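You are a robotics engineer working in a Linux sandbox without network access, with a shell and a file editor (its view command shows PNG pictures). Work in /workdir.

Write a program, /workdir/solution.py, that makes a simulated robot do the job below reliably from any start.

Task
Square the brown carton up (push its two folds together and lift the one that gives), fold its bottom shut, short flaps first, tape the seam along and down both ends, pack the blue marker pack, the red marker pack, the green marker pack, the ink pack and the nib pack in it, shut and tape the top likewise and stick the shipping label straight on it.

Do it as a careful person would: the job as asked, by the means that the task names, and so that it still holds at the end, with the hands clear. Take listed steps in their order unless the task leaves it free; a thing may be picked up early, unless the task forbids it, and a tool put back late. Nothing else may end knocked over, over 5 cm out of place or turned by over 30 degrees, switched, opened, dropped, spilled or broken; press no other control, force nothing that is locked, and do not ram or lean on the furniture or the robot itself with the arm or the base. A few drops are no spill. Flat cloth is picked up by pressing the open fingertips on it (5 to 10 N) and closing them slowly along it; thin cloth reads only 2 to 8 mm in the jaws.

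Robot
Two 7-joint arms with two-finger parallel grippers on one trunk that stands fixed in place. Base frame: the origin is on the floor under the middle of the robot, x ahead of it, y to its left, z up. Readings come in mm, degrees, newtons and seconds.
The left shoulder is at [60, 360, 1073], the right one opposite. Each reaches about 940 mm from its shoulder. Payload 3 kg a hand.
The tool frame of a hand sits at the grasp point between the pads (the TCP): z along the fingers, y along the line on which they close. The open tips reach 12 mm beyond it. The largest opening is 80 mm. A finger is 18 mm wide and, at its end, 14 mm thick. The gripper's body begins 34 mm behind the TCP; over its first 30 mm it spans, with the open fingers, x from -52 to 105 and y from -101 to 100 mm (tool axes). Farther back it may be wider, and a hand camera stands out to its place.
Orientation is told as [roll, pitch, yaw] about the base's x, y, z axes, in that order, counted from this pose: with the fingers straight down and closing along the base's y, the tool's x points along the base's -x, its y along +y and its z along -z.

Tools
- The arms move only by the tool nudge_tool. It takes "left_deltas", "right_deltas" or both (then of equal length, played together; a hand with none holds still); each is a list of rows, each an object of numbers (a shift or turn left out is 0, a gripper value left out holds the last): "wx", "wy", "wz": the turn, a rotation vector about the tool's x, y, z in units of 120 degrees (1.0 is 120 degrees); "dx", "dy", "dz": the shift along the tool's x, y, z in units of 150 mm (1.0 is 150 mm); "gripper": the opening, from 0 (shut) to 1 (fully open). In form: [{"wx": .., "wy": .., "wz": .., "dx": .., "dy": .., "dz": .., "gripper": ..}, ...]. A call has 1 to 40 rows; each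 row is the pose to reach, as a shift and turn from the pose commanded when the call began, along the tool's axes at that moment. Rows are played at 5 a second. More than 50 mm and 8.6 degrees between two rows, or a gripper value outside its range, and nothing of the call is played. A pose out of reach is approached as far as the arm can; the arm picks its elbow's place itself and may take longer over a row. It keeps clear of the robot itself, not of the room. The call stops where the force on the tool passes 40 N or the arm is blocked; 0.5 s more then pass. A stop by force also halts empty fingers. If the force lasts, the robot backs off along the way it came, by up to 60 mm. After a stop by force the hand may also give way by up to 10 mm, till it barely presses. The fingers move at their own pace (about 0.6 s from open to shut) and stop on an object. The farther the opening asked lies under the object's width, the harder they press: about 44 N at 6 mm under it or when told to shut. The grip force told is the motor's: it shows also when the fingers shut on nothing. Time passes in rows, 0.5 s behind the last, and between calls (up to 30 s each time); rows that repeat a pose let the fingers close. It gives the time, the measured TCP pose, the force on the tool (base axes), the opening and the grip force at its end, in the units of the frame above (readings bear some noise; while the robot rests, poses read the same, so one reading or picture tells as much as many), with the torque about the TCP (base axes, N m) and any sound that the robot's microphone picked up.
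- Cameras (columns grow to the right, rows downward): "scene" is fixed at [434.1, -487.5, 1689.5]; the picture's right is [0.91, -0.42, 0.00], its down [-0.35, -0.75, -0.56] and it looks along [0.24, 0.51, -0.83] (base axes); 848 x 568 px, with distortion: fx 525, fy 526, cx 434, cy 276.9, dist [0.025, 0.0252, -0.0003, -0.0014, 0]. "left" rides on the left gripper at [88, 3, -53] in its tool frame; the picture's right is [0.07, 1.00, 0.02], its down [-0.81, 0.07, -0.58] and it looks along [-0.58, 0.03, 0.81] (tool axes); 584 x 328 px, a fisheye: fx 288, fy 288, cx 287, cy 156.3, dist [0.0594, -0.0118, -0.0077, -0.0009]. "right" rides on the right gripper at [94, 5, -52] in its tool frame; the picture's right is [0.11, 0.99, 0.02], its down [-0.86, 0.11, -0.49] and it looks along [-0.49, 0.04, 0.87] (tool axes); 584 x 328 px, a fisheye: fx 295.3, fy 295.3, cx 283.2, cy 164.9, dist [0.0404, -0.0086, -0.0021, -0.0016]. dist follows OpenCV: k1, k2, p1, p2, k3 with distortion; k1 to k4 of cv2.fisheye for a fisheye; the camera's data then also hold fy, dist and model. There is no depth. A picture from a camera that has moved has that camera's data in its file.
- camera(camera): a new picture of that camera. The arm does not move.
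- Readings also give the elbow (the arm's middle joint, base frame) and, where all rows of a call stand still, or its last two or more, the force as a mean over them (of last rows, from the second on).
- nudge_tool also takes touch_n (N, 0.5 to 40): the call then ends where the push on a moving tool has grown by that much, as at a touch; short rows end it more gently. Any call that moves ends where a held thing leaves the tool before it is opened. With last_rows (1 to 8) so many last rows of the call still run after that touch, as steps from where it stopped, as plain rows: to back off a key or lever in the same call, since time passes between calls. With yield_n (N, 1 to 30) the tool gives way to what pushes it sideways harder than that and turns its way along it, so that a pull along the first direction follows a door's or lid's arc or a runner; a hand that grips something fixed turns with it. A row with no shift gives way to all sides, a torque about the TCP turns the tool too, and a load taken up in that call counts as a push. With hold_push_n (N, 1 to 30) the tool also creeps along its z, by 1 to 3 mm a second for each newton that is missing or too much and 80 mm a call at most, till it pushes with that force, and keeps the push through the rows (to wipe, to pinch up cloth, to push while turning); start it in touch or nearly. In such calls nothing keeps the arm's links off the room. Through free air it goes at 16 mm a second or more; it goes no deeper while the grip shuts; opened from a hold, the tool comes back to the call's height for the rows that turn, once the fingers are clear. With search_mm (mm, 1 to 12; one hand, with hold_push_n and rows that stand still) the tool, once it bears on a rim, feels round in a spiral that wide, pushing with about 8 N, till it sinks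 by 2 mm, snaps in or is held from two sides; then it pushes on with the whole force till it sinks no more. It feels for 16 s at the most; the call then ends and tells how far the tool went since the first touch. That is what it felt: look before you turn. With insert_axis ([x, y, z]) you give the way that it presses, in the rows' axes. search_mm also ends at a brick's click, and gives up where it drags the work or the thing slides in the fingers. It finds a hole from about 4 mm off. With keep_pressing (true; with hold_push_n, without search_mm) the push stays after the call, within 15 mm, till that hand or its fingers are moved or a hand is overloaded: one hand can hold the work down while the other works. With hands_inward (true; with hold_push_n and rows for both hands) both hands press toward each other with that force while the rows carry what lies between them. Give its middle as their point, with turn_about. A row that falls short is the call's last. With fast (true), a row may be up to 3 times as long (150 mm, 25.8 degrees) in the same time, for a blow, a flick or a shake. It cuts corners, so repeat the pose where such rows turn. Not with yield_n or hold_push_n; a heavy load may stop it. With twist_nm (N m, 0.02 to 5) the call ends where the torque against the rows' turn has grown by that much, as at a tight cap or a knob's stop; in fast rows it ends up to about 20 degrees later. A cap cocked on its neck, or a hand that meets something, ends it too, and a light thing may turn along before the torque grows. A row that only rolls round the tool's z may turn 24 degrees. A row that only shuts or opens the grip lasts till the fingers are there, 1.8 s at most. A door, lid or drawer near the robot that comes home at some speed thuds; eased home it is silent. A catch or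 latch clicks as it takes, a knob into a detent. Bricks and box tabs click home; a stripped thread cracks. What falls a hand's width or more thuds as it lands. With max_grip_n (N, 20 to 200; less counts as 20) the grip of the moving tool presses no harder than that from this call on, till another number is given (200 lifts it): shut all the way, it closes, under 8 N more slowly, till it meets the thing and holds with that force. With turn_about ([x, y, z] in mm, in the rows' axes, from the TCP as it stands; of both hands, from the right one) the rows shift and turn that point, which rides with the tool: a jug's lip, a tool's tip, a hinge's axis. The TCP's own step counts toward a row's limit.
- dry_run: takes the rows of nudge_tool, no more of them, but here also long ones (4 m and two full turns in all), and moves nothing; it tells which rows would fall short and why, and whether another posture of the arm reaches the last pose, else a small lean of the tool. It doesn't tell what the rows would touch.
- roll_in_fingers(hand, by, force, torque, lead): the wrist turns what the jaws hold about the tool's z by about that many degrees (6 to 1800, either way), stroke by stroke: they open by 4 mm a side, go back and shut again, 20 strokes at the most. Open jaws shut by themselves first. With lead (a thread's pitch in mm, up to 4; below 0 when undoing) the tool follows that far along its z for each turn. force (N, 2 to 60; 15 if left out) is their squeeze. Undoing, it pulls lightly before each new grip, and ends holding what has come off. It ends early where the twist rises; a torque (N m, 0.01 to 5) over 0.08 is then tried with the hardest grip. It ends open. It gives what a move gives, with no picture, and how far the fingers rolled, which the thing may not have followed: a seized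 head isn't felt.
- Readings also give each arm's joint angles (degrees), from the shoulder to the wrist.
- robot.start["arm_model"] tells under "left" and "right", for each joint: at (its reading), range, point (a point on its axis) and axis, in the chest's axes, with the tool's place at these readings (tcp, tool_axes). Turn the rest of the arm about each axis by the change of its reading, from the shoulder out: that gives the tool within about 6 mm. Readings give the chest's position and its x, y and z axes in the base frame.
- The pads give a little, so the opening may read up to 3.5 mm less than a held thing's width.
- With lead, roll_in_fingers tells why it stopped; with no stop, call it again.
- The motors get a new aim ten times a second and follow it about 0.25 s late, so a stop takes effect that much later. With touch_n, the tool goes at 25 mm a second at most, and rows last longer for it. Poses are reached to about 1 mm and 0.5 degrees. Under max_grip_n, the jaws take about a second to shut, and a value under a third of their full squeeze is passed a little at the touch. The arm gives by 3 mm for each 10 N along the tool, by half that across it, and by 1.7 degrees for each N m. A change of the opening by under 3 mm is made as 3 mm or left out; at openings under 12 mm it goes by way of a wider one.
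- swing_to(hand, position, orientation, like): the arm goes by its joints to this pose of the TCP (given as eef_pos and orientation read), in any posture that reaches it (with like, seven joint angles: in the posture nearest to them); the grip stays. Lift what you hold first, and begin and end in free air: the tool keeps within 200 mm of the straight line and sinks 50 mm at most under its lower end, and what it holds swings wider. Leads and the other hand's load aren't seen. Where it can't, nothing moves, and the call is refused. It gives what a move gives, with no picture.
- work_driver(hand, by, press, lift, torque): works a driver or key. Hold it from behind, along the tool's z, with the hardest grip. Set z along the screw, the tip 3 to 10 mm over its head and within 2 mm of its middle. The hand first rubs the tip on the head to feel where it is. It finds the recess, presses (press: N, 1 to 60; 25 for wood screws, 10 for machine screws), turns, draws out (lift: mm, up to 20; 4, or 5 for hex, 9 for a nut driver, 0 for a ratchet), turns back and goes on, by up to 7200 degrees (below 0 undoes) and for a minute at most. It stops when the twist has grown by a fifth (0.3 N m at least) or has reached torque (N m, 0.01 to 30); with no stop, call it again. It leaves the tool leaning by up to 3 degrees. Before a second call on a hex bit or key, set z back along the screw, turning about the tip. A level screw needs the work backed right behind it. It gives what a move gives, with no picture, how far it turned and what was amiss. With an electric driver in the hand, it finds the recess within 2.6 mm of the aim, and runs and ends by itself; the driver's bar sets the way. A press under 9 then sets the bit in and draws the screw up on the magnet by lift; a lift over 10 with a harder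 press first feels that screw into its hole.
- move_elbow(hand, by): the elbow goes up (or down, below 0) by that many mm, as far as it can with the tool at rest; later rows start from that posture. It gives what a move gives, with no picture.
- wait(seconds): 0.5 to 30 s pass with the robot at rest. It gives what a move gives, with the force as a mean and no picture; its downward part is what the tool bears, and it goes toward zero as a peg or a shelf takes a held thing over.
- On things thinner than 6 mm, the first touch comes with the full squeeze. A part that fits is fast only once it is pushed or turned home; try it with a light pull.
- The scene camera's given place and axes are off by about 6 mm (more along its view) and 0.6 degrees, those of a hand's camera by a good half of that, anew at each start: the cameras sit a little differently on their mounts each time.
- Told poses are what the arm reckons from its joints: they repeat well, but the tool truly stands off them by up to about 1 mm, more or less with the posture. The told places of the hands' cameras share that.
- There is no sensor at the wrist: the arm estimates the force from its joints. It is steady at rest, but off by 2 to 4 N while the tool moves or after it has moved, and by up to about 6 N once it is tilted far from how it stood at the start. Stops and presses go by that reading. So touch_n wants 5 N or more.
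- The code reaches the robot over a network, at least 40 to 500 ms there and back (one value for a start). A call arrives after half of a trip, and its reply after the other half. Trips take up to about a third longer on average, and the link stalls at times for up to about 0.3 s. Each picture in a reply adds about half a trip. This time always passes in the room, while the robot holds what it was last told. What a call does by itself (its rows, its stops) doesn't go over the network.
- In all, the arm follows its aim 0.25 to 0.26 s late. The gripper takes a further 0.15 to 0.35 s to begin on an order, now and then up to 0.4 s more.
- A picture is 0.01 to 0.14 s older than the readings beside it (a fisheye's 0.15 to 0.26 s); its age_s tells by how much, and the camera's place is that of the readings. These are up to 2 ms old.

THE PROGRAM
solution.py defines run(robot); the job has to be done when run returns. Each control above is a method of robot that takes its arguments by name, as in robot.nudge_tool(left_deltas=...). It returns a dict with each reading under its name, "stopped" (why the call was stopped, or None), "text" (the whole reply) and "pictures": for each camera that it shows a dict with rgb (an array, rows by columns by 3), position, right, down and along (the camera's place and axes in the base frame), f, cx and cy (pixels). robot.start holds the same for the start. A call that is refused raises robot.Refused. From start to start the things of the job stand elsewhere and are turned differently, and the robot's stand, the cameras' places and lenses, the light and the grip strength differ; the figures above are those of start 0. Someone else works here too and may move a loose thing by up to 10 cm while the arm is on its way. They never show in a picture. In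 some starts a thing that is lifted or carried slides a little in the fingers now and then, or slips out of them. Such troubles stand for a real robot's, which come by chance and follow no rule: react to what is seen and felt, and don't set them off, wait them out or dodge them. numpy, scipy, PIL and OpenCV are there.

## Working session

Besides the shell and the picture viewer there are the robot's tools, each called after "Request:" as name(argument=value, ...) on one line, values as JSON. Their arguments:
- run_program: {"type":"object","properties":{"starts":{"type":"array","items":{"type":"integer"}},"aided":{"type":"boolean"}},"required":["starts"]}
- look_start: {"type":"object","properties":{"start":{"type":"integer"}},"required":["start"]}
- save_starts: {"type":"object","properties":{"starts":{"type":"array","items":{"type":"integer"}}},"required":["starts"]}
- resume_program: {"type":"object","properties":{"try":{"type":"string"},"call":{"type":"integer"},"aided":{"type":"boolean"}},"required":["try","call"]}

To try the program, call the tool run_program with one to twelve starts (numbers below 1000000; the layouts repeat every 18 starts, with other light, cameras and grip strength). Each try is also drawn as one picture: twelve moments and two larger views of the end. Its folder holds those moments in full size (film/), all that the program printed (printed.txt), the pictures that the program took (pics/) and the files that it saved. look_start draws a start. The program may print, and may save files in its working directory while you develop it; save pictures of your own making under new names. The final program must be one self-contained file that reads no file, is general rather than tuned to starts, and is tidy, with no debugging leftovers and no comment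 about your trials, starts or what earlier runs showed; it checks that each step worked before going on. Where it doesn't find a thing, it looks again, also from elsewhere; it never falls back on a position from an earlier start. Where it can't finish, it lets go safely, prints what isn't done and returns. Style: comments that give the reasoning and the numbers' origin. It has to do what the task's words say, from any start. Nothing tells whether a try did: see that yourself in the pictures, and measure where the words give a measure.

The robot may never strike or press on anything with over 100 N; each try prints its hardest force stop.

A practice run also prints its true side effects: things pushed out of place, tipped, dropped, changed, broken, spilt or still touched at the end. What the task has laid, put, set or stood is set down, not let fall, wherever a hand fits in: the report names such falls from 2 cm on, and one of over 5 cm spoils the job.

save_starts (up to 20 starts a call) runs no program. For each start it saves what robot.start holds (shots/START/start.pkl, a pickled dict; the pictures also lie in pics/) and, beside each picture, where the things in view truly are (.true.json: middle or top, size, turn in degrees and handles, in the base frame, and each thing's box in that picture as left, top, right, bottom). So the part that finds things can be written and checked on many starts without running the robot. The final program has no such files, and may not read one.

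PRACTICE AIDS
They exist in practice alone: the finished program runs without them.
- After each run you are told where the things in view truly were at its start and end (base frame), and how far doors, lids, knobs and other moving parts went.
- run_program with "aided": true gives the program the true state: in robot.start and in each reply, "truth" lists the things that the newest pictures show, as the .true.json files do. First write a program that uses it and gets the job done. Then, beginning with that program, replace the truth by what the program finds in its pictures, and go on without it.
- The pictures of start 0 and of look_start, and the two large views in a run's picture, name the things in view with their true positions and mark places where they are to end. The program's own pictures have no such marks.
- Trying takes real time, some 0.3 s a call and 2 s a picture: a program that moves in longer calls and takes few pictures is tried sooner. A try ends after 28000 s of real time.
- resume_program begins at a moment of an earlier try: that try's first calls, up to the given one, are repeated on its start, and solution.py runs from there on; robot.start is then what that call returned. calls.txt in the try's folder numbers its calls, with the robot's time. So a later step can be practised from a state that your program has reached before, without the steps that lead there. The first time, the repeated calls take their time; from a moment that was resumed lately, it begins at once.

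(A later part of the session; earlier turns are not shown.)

```bash
cd /workdir; cmp solution.py dev/final_run118.py && echo same; cd dev; cat chk.py; python3 chk.py 120 231 232 233 234 235 236 237 238 239 240 241; ls -la ../tmp/c*.png tmp/c*.png 2>/dev/null
```

```text
same
"""chk.py RUN [starts]: per start bottom tape x2, contents, top tape x2, label"""
import sys, glob, json, numpy as np, cv2
import sol as S
from sol import *
run = sys.argv[1]; dirs = sorted(glob.glob(f'/workdir/runs/{run}_*'))
if sys.argv[2:]: dirs = [d for d in dirs if d.split('start')[-1] in sys.argv[2:]]
rows = []
for d in dirs:
    P = {f[:-5]: camera_pose(json.load(open(f))) for f in sorted(glob.glob(d + '/pics/*_left.json'), key=lambda f: int(f.split('/')[-1].split('_')[0]))}
    names = list(P); mount = inv(DOWN) @ P[names[0]]
    def like(att, tol): return [n for n in names if norm(turn_of(inv(att @ mount) @ P[n])) < tol]
    tape = like(rz(-15) @ ry(-12) @ DOWN, 7); inside = like(rz(-75) @ ry(22) @ DOWN, 3)
    nxt = lambda n: n.rsplit('/', 1)[0] + '/%03d_right' % (int(n.split('/')[-1].split('_')[0]) + 1)
    tape = [n for n in tape if glob.glob(nxt(n) + '.json')]
    zs = [P[n][2, 3] for n in tape]; bottom = [n for n, z in zip(tape, zs) if z > max(zs) - 30][-1]
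    def im(n, w):
        a = cv2.imread(n + '.png'); h = min(int(w * 0.78), 328); a = a[164 - h // 2:164 + h // 2, 292 - w // 2:292 + w // 2]
        return cv2.resize(np.clip(a * 1.35, 0, 255).astype(np.uint8), (256, 200), interpolation=cv2.INTER_AREA if w > 256 else cv2.INTER_CUBIC)
    row = np.hstack([im(bottom, 420), im(nxt(bottom), 420), im(inside[-1], 220), im(tape[-1], 420), im(nxt(tape[-1]), 420), im(names[-1], 220)])
    cv2.putText(row, d.split('start')[-1] + f' ({len(tape)})', (2, 16), 0, 0.55, (0, 255, 255), 2); rows.append(row)
for k in range(0, len(rows), 5): cv2.imwrite(f'/workdir/tmp/c{k // 5}.png', np.vstack(rows[k:k + 5]))
-rw-r--r-- 1 agent agent 2424505 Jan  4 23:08 ../tmp/c0.png
-rw-r--r-- 1 agent agent 2422551 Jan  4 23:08 ../tmp/c1.png
-rw-r--r-- 1 agent agent  490771 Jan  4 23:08 ../tmp/c2.png
```

```bash
cd /workdir; wc -l dev/src/*.py
```

```text
  108 dev/src/10_geometry.py
   66 dev/src/15_models.py
  176 dev/src/20_arms.py
  239 dev/src/30_vision.py
  175 dev/src/40_poses.py
  951 dev/src/50_job.py
 1715 total
```

View /workdir/tmp/c0.png

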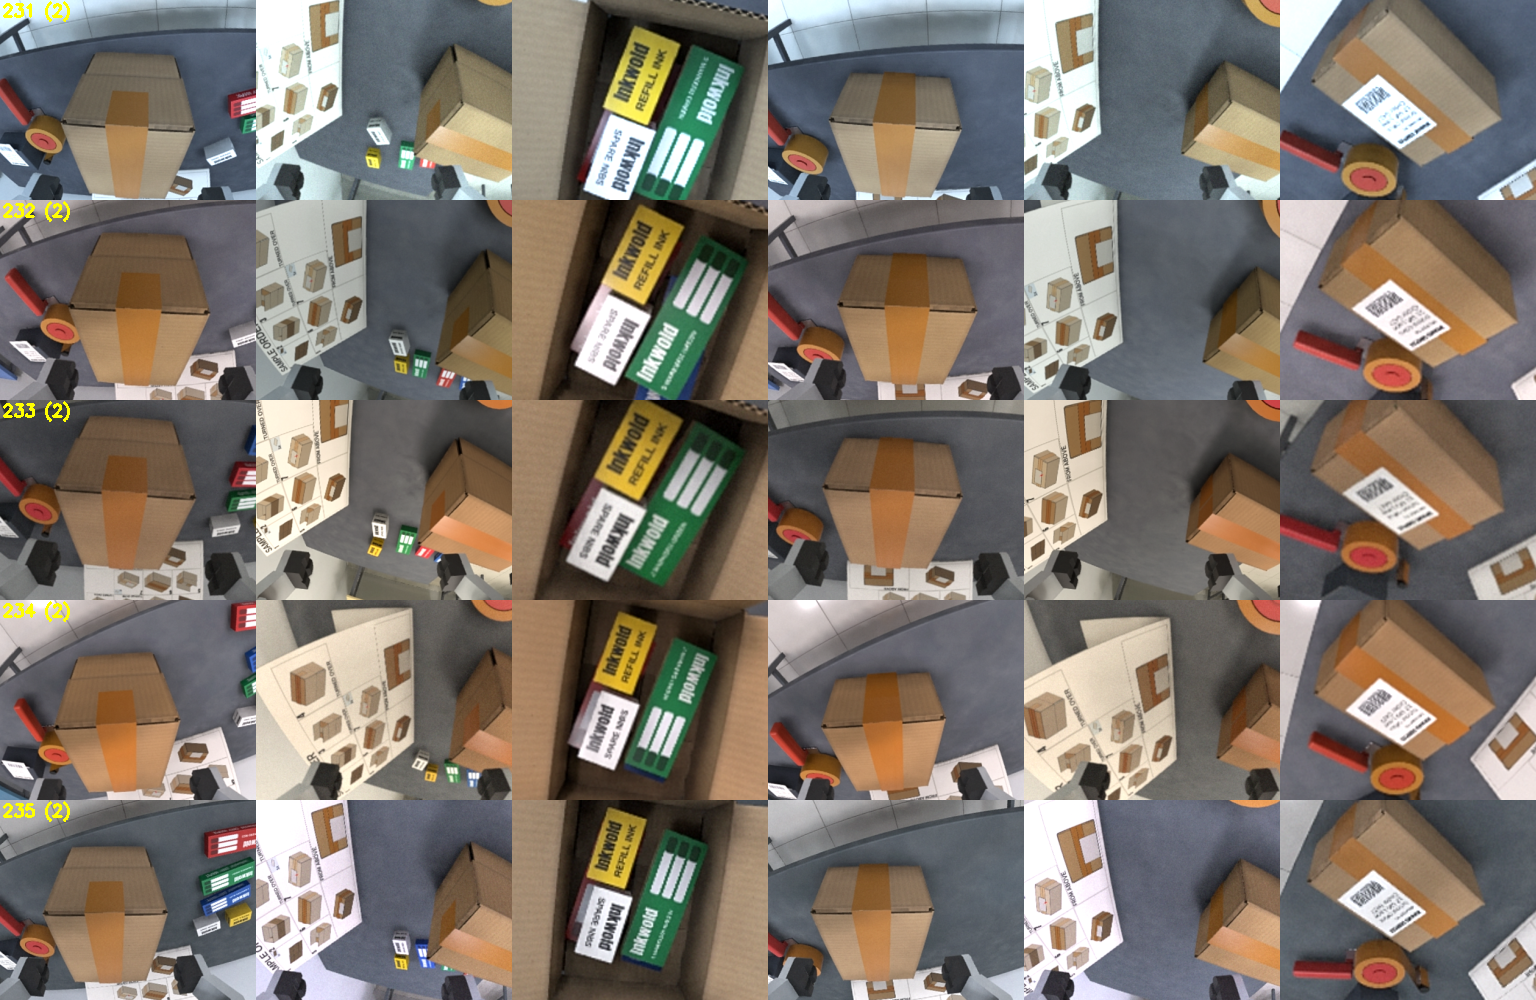

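View /workdir/tmp/c1.png

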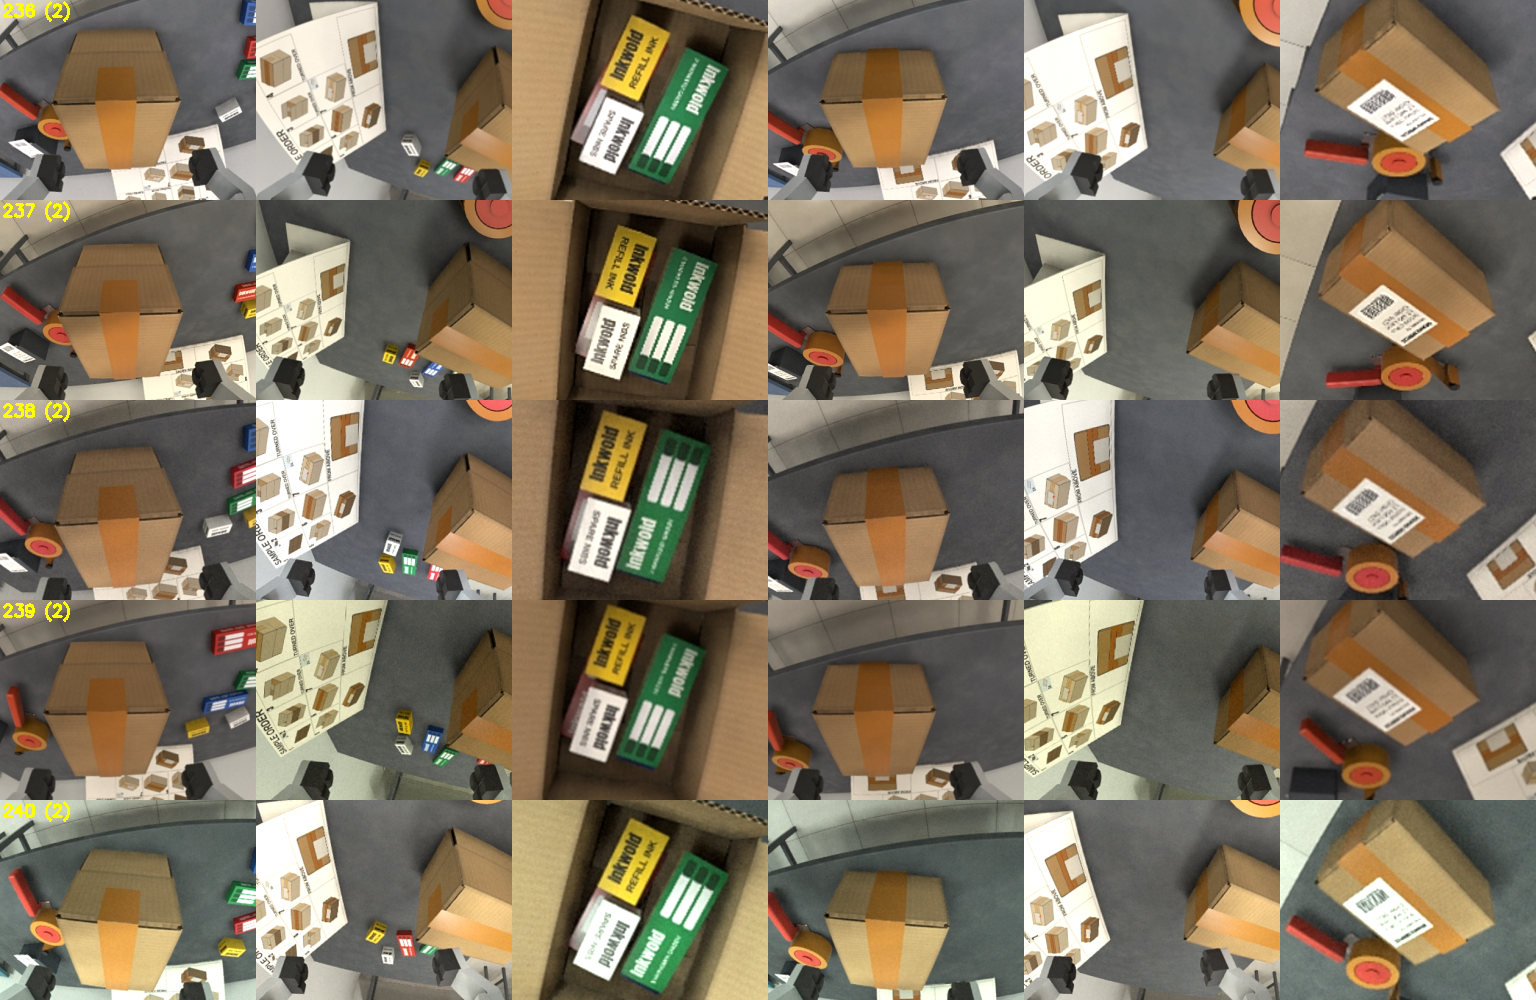

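View /workdir/tmp/c2.png

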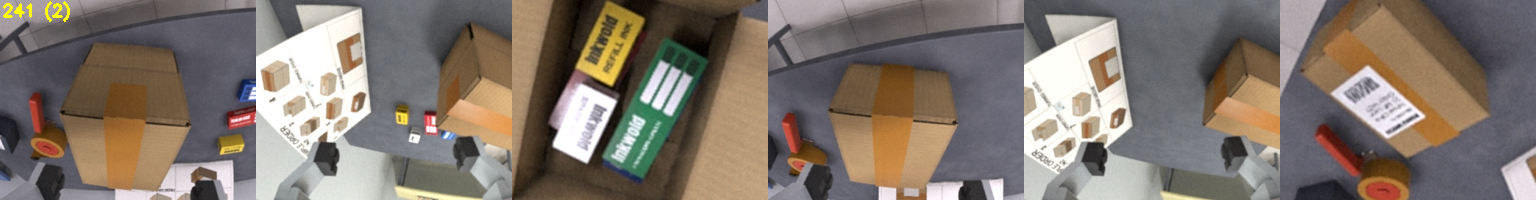

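```bash
cd /workdir; cat dev/src/15_models.py dev/src/30_vision.py
```

```text
# ------------------------------------------------------------------------- sizes of the things

# The carton, the tape gun and the label are stock items, so their measured sizes are constants.

# The erected carton. Its frame stands on the table under its middle; x runs along the seam.
HALF_L, HALF_W, CARD, FLAP = 112.0, 77.0, 3.5, 74.0  # half length and width to the card's middle
TUBE = 251.0                                          # from flap tips to flap tips
FOLD = 185.0                                          # the flat carton, middle to either fold

# The tape gun as it lies on its side: x toward its nose, z up, origin under its middle. Hub and handle
# are red; GUN gives three blocks round its roll, its nose and its handle.
AXLE = (38.5, 10.5, 29)
HUB, ROLL, ROLLER = drum(*AXLE[:2], 36, (54,)), drum(*AXLE[:2], 52, (4, 53)), drum(141.5, -50.5, 12, (4, 54))
HANDLE = block((-154, -30), (-29, -5), (15, 43))
GUN = [block((-14, 91), (-42, 63), (0, 58)), block((91, 154), (-63, -10), (0, 55)),
       block((-154, -14), (-29, -5), (0, 43))]
# How its shape lets it rest after a fall: as it should, on its other side, or on its roll with the
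# handle on the table or on the feeder. Each: the height of its middle, its pitch and its roll.
GUN_RESTS = [at(z=middle) @ ry(-pitch) @ rx(roll) @ at(z=-29)
             for middle, pitch, roll in ((29, 0, 0), (27, 4, 180), (49, 20.5, -90), (62.5, 0, -90))]
# On its other side, a steel plate lies on top and leaves only this much to be seen.
BESIDE_PLATE = [block((-154, -52), (-29, -5), (15, 43)), ROLL[ROLL[:, 1] > 18 + 0.4 * ROLL[:, 2]]]
GUN_ROOM = block((-190, 20), (-118, 84), (0, 300))  # what the palm sweeps as it takes the gun up

# The label's frame lies in its middle; its end toward -x sticks out of the feeder.
LABEL = block((-57, 57), (-38, 38), (0,))
FEEDER = block((-33, 87), (-60, 60), (-75, 0))

# Each pack's colour and nominal size; the true size, some percent off, is measured.
PACKS = {'blue marker pack': ('blue', (150, 53, 22)), 'red marker pack': ('red', (150, 53, 22)),
         'green marker pack': ('green', (150, 53, 22)), 'ink pack': ('yellow', (76, 43, 41)),
         'nib pack': ('white', (76, 43, 41))}


def brick(length, width, height):
    return block((-length / 2, length / 2), (-width / 2, width / 2), (0, height))


# The flat carton, its bottom flaps toward -x: the walls, the back flaps on top and the front flaps below.
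FLAT = [block((-50.5, 50.5), (-FOLD, FOLD), (2, 8)), block((-TUBE / 2, TUBE / 2), (2.5 - FOLD, 35), (8, 11)),
        block((-TUBE / 2, TUBE / 2), (0, FOLD - 2.5), (CARD,)), block((-122, 122), (0, FOLD - 2.5), (9,))]


def lying_tube(angle):
    """The carton on its front wall, its side walls raised by this angle. Origin under that wall."""
    return np.vstack([block((-TUBE / 2, TUBE / 2), np.array((-113.5, 113.5)) - k * 2 * HALF_W * cos(angle),
                            (k * (2 * HALF_W * sin(angle) + CARD),)) for k in (0, 1)])


def standing_box(hinge, longs, shorts):
    """The standing carton up to the long flaps' hinges, and its upper flaps. Their angles count
    inward from upright and are given for the -y and +y, and for the -x and +x flap."""
    def leaf(half):
        return block((-half, half), (-CARD / 2, CARD / 2), (0, FLAP))

    parts = [brick(2 * HALF_L + CARD, 2 * HALF_W + CARD, hinge - 2)]
    parts += [apply(at(0, s * HALF_W, hinge) @ rx(s * angle), leaf(107.5)) for s, angle in zip((-1, 1), longs)]
    parts += [apply(at(s * HALF_L, 0, hinge - CARD) @ ry(-s * angle) @ rz(90), leaf(72.5))
              for s, angle in zip((-1, 1), shorts)]
    return parts


# Height of the long flaps' hinges: upside down on its open top flaps, and upright on its shut bottom.
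HINGE_BOTTOM, HINGE_TOP = 177.0, 106.0


# -------------------------------------------------------------------------------------- vision

# Middle and half width of the hue, and the saturation of an edge pixel that is half table.
HUES = {'brown': (29, 16, 0.27), 'red': (0, 18, 0.42), 'green': (138, 35, 0.27),
        'blue': (219, 30, 0.33), 'yellow': (50, 13, 0.5), 'red or brown': (13, 31, 0.38)}


def camera_pose(picture):
    pose = at(*picture['position'])
    axes = np.column_stack([picture[key] for key in ('right', 'down', 'along')])
    pose[:3, :3] = Rotation.from_matrix(axes).as_matrix()
    return pose


def ramp(value, width):
    return np.clip(0.5 + value / width, 0, 1).astype(np.float32)


def filled(shape, outlines):
    """A mask with the convex hull of each set of picture points filled in."""
    mask = np.zeros(shape, np.uint8)
    for points in outlines:
        cv2.fillConvexPoly(mask, cv2.convexHull(np.round(points * 16).astype(np.int32)), 1, shift=4)
    return mask


def sheet(xs, ys, z):
    """A level grid of points, x along its columns and y along its rows."""
    return np.dstack(np.broadcast_arrays(*np.meshgrid(xs, ys), float(z)))


class View:
    """One picture of a hand's fisheye camera."""

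    def __init__(self, hand, picture, tool, gap):
        self.hand, self.rgb, self.pose = hand, picture['rgb'].astype(np.float32), camera_pose(picture)
        self.lens = np.array([[picture['f'], 0, picture['cx']], [0, picture['fy'], picture['cy']], [0, 0, 1]])
        self.dist = np.array(picture['dist'], float)
        # The hand's own fingers, taken some mm larger than they are, hide a part of the picture.
        fingers = [np.vstack([block((-12, 12), (s * (gap / 2 - 5), s * (gap / 2 + 20)), (16,)),
                              block((-16, 16), (s * (gap / 2 - 5), s * (gap / 2 + 40)), (-25,))]) for s in (1, -1)]
        self.clear = 1 - filled(self.rgb.shape[:2], [self.pixels(apply(tool, f)) for f in fingers]).astype(np.float32)

    def pixels(self, points):
        """OpenCV's fisheye model; its polynomial holds only out to the picture's corners, 1.3 rad."""
        x, y, z = np.moveaxis(apply(inv(self.pose), points), -1, 0)
        off = np.hypot(x, y) + 1e-9
        angle = np.arctan2(off, z)
        scale = angle * np.polyval(np.r_[self.dist[::-1], 1], np.minimum(angle, 1.3) ** 2) / off
        return np.stack([x * scale, y * scale], -1) * np.diag(self.lens)[:2] + self.lens[:2, 2]

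    def sample(self, layer, points):
        return cv2.remap(layer, self.pixels(points).astype(np.float32), None, cv2.INTER_LINEAR)

    def balance(self, table):
        """Scales the colours so that the grey table top reads 1: that takes out light and colour cast."""
        ground = sheet(range(540, 950, 10), range(-550, 550, 10), table)
        seen = self.sample(self.rgb, ground)[self.sample(self.clear, ground) > 0.99]
        grey = seen[seen[:, 0] < 1.25 * seen[:, 2]]
        self.rgb = self.rgb / np.median(grey if len(grey) > 50 else self.rgb.reshape(-1, 3), axis=0)

    def evidence(self, colour):
        """+1 where the picture has this colour, -1 where it has not, 0 behind the hand's own fingers."""
        hue, saturation, value = cv2.split(cv2.cvtColor(cv2.GaussianBlur(self.rgb, (0, 0), 0.6), cv2.COLOR_RGB2HSV))
        if colour == 'white':  # white is at least twice as bright as the table; its edge lies half way up
            brightest = np.maximum(cv2.dilate(value, None, iterations=25), 2)
            mask = ramp(value / brightest - 0.76, 0.4) * ramp(0.28 - saturation, 0.1)
        else:
            middle, width, least = HUES[colour]
            glare = np.maximum(value, 1) if 'brown' not in colour else 1  # on glossy things it adds white
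            mask = ramp(saturation * glare - least, 0.25) * ramp(width - abs(wrap(hue - middle)), 6)
        if 'brown' not in colour:  # all other things are convex, so what print and glare take out is filled in
            outlines = cv2.findContours((mask > 0.6).astype(np.uint8), cv2.RETR_EXTERNAL, cv2.CHAIN_APPROX_SIMPLE)[0]
            # The floor may be white as well; it shows as a patch over half the picture's height or width.
            things = [points for points in outlines
                      if colour != 'white' or all(np.ptp(points[:, 0], axis=0) < (290, 200))]
            mask = np.maximum(mask, filled(mask.shape, things))
        return (2 * mask - 1) * self.clear


def from_above(views, colour, points):
    """The mean evidence of the views at these points."""
    seen = sum(view.sample(view.clear, points) for view in views)
    return sum(view.sample(view.evidence(colour), points) for view in views) / np.maximum(seen, 1)


def showing(views, colour, pose, corners):
    """The mean evidence on the top of a block."""
    low, high = corners.min(0), corners.max(0)
    return from_above(views, colour, apply(pose, sheet(*np.linspace(low, high, 30).T[:2], high[2]))).mean()


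def search(views, colour, parts, floor, xs, ys, yaws):
    """Slides the thing's plan over the views. The best pose has the colour inside and none around.
    Returns that contrast (2 at best) and the pose as x, y, heading."""
    cell = 3
    xs, ys = np.arange(*xs, cell), np.arange(*ys, cell)
    plan = from_above(views, colour, sheet(xs, ys, floor + np.vstack(parts)[:, 2].mean()))
    half = int(norm(np.vstack(parts)[:, :2], axis=1).max() / cell) + 8
    found = []
    for angle in yaws:
        inside = filled((2 * half + 1,) * 2, [apply(rz(angle), part)[:, :2] / cell + half for part in parts])
        around = cv2.dilate(inside, None, iterations=7) - cv2.dilate(inside, None, iterations=2)
        match = cv2.filter2D(plan, -1, inside / inside.sum() - around / around.sum())
        _, best, _, (column, row) = cv2.minMaxLoc(match)
        found.append((best, xs[column], ys[row], angle))
    return max(found)


def fit(views, colour, shape, guess, spread):
    """Varies shape's arguments until its outline covers the most of the colour and the least else.
    shape gives convex parts in the base frame; spread is the first step of each argument.
    Returns the arguments and the mean evidence within the outline (1 is a full match)."""
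    points = np.vstack(shape(*guess))
    middle = (points.min(0) + points.max(0)) / 2
    reach = norm(points - middle, axis=1).max() + 4 * max(spread)
    crops = []
    for view in views:  # redrawn as by a pinhole camera aimed at the thing, so straight edges stay straight
        ray = middle - place(view.pose)
        camera = at(*place(view.pose)) @ rz(bearing(ray)) @ ry(np.degrees(np.arccos(ray[2] / norm(ray)))) @ rz(20)
        half = int(500 * min(reach / norm(ray), 0.8))
        grid = np.arange(-half, half + 1)
        crop = view.sample(view.evidence(colour), apply(camera, sheet(grid, grid, 500)))
        if crop.any():
            crops.append((inv(camera), half, crop))

    def covered(steps):
        parts = shape(*guess + steps * spread)
        for to_camera, half, crop in crops:
            outlines = [500 * p[:, :2] / p[:, 2:] + half for p in (apply(to_camera, part) for part in parts)]
            yield crop[filled(crop.shape, outlines).view(bool)]

    steps = np.zeros(len(guess))
    for size in (1, -0.5, 0.2):
        simplex = np.vstack([steps, steps + size * np.eye(len(steps))])
        steps = minimize(lambda s: -sum(float(c.sum()) for c in covered(s)), steps, method='Nelder-Mead',
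                         options={'initial_simplex': simplex, 'xatol': abs(size) / 12, 'fatol': np.inf}).x
    inside = np.concatenate([[0], *covered(steps)])
    return guess + steps * spread, inside.sum() / max(np.count_nonzero(inside), 200)


def mount_errors(views, height):
    """The cameras sit a few mm off their told places. Rays to the same detail from several views
    have to meet; this gives the shift and turn of each camera that makes them do so."""
    ground = sheet(range(450, 1100), range(-600, 600), height)
    sift, details = cv2.SIFT_create(600, contrastThreshold=0.012, enable_precise_upscale=True), []
    for view in views:  # in plans of the table the details stand the same way up in all views
        grey = np.clip(110 * np.sqrt(view.sample(view.rgb, ground).mean(2)), 0, 255).astype(np.uint8)
        usable = cv2.erode((view.sample(view.clear, ground) > 0.99).astype(np.uint8), None, iterations=12)
        spots = {spot.pt: cv2.KeyPoint(*spot.pt, spot.size, 0, 0, spot.octave) for spot in sift.detect(grey, usable)}
        spots, looks = sift.compute(grey, [spot for spot in spots.values() if spot.size < 14])
        details.append((np.array([(*spot.pt, 0) for spot in spots]).reshape(-1, 3) + ground[0, 0], looks))
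    pairs = []
    for (i, (here, a)), (j, (there, b)) in itertools.combinations(enumerate(details), 2):
        if len(here) and len(there):
            near = (norm(here[:, None] - there, axis=2) < 70).astype(np.uint8)  # parallax of the tallest thing
            pairs += [(i, j, *here[m[0].queryIdx], *there[m[0].trainIdx])
                      for m in cv2.BFMatcher().knnMatch(a, b, 2, near)
                      if len(m) == 2 and m[0].distance < min(0.75 * m[1].distance, 260)]
    if len(pairs) < 60:  # five for each of the twelve unknowns
        raise Setback('too few details to check the cameras by')
    pairs = np.array(pairs)

    def errors(x):
        return {hand: at(*shift * 3) @ turned(turn * 0.35) for hand, (shift, turn) in zip(SIDE, x.reshape(2, 2, 3))}

    def misses(x, limit):
        error = errors(x)
        change = np.array([view.pose @ error[view.hand] @ inv(view.pose) for view in views])
        eyes, rays = np.array([place(view.pose) for view in views]), []
        for index, points in ((pairs[:, 0].astype(int), pairs[:, 2:5]), (pairs[:, 1].astype(int), pairs[:, 5:])):
            rays += [np.einsum('nij,nj->ni', change[index, :3, :3], p) + change[index, :3, 3]
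                     for p in (eyes[index], points)]
        across = np.cross(rays[1] - rays[0], rays[3] - rays[2])
        miss = np.sum((rays[2] - rays[0]) * across, 1) / norm(across, axis=1)
        # False pairs count no more than limit. x, in units of a mount's usual error, is itself kept small.
        return np.r_[miss / np.hypot(1, miss / limit), 0.7 * x]

    x = np.zeros(12)
    for limit in (4, 1.5, 0.7):
        x = least_squares(misses, x, args=(limit,)).x
    return errors(x)


def near_edge(views, table):
    """The table's near edge, as a pose with x pointing onto the table: the sharpest long step from
    the lighter floor to the dark top."""
    found = []
    for angle in range(-14, 15):
        ground = apply(at(500, 0, 0) @ rz(angle), sheet(range(-120, 120, 2), range(-400, 400, 8), table))
        steps = []
        for view in views:
            light = np.log(view.sample(view.rgb[..., 2], ground) + 0.1)
            light[view.sample(view.clear, ground) < 0.99] = np.nan
            steps.append(np.clip(light[:, :-3] - light[:, 3:], -0.15, 0.15))
        profile = np.nansum(steps, axis=(0, 1))
        found.append((profile.max(), angle, 2 * profile.argmax() - 117))
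    _, angle, x = max(found)
    return at(500, 0, table) @ rz(angle) @ at(x)


def bare_places(views, lid):
    """Counts the places along the seam and 50 mm down both ends that look no different from the card
    beside them. Bare card differs from itself by about 5 %; the 48 mm tape is more orange by over 20 %.
    Where it glares it looks like card, so one view that shows it is enough. lid lies in the middle of the top."""
    end = HALF_L + CARD / 2
    places = [lid @ at(along) for along in np.linspace(-100, 100, 12)]
    places += [lid @ at(s * end, 0, -down) @ ry(s * 90) for s in (1, -1) for down in (12, 28, 45)]
    patches = [sheet(range(-4, 5), np.r_[-far:-near, near:far], 0) for near, far in ((7, 16), (32, 42))]

    def taped(view, spot):
        inside, beside = (view.sample(view.rgb, apply(spot, patch)).mean((0, 1)) + 0.05 for patch in patches)
        to_camera = apply(inv(spot), place(view.pose))
        facing = to_camera[2] > sin(12) * norm(to_camera)  # a flatter view runs the places together
        in_sight = facing and all(view.sample(view.clear, apply(spot, patch)).all() for patch in patches)
        return in_sight and norm(np.log(inside / beside)) > 0.13

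    return sum(not any(taped(view, spot) for view in views) for spot in places)


class Eyes:
    """The two hands' cameras, with the errors of their mounts once the survey has found them."""

    def __init__(self, robot, arms):
        self.robot, self.arms = robot, arms
        self.mount = {hand: inv(arms.pose(hand)) @ camera_pose(robot.start['pictures'][hand]) for hand in SIDE}
        self.error = {hand: at() for hand in SIDE}

    def viewpoint(self, hand, attitude, target, distance):
        """The hand's pose, turned as given, from which its camera looks at target."""
        return drawn_in(hand, at(*target - apply(attitude @ self.mount[hand], (0, 0, distance))) @ attitude)

    def shoot(self, hand, table):
        view = View(hand, self.robot.camera(camera=hand)['pictures'][hand], self.arms.pose(hand), self.arms.gap(hand))
        view.pose = view.pose @ self.error[hand]
        view.balance(table)
        return view
```

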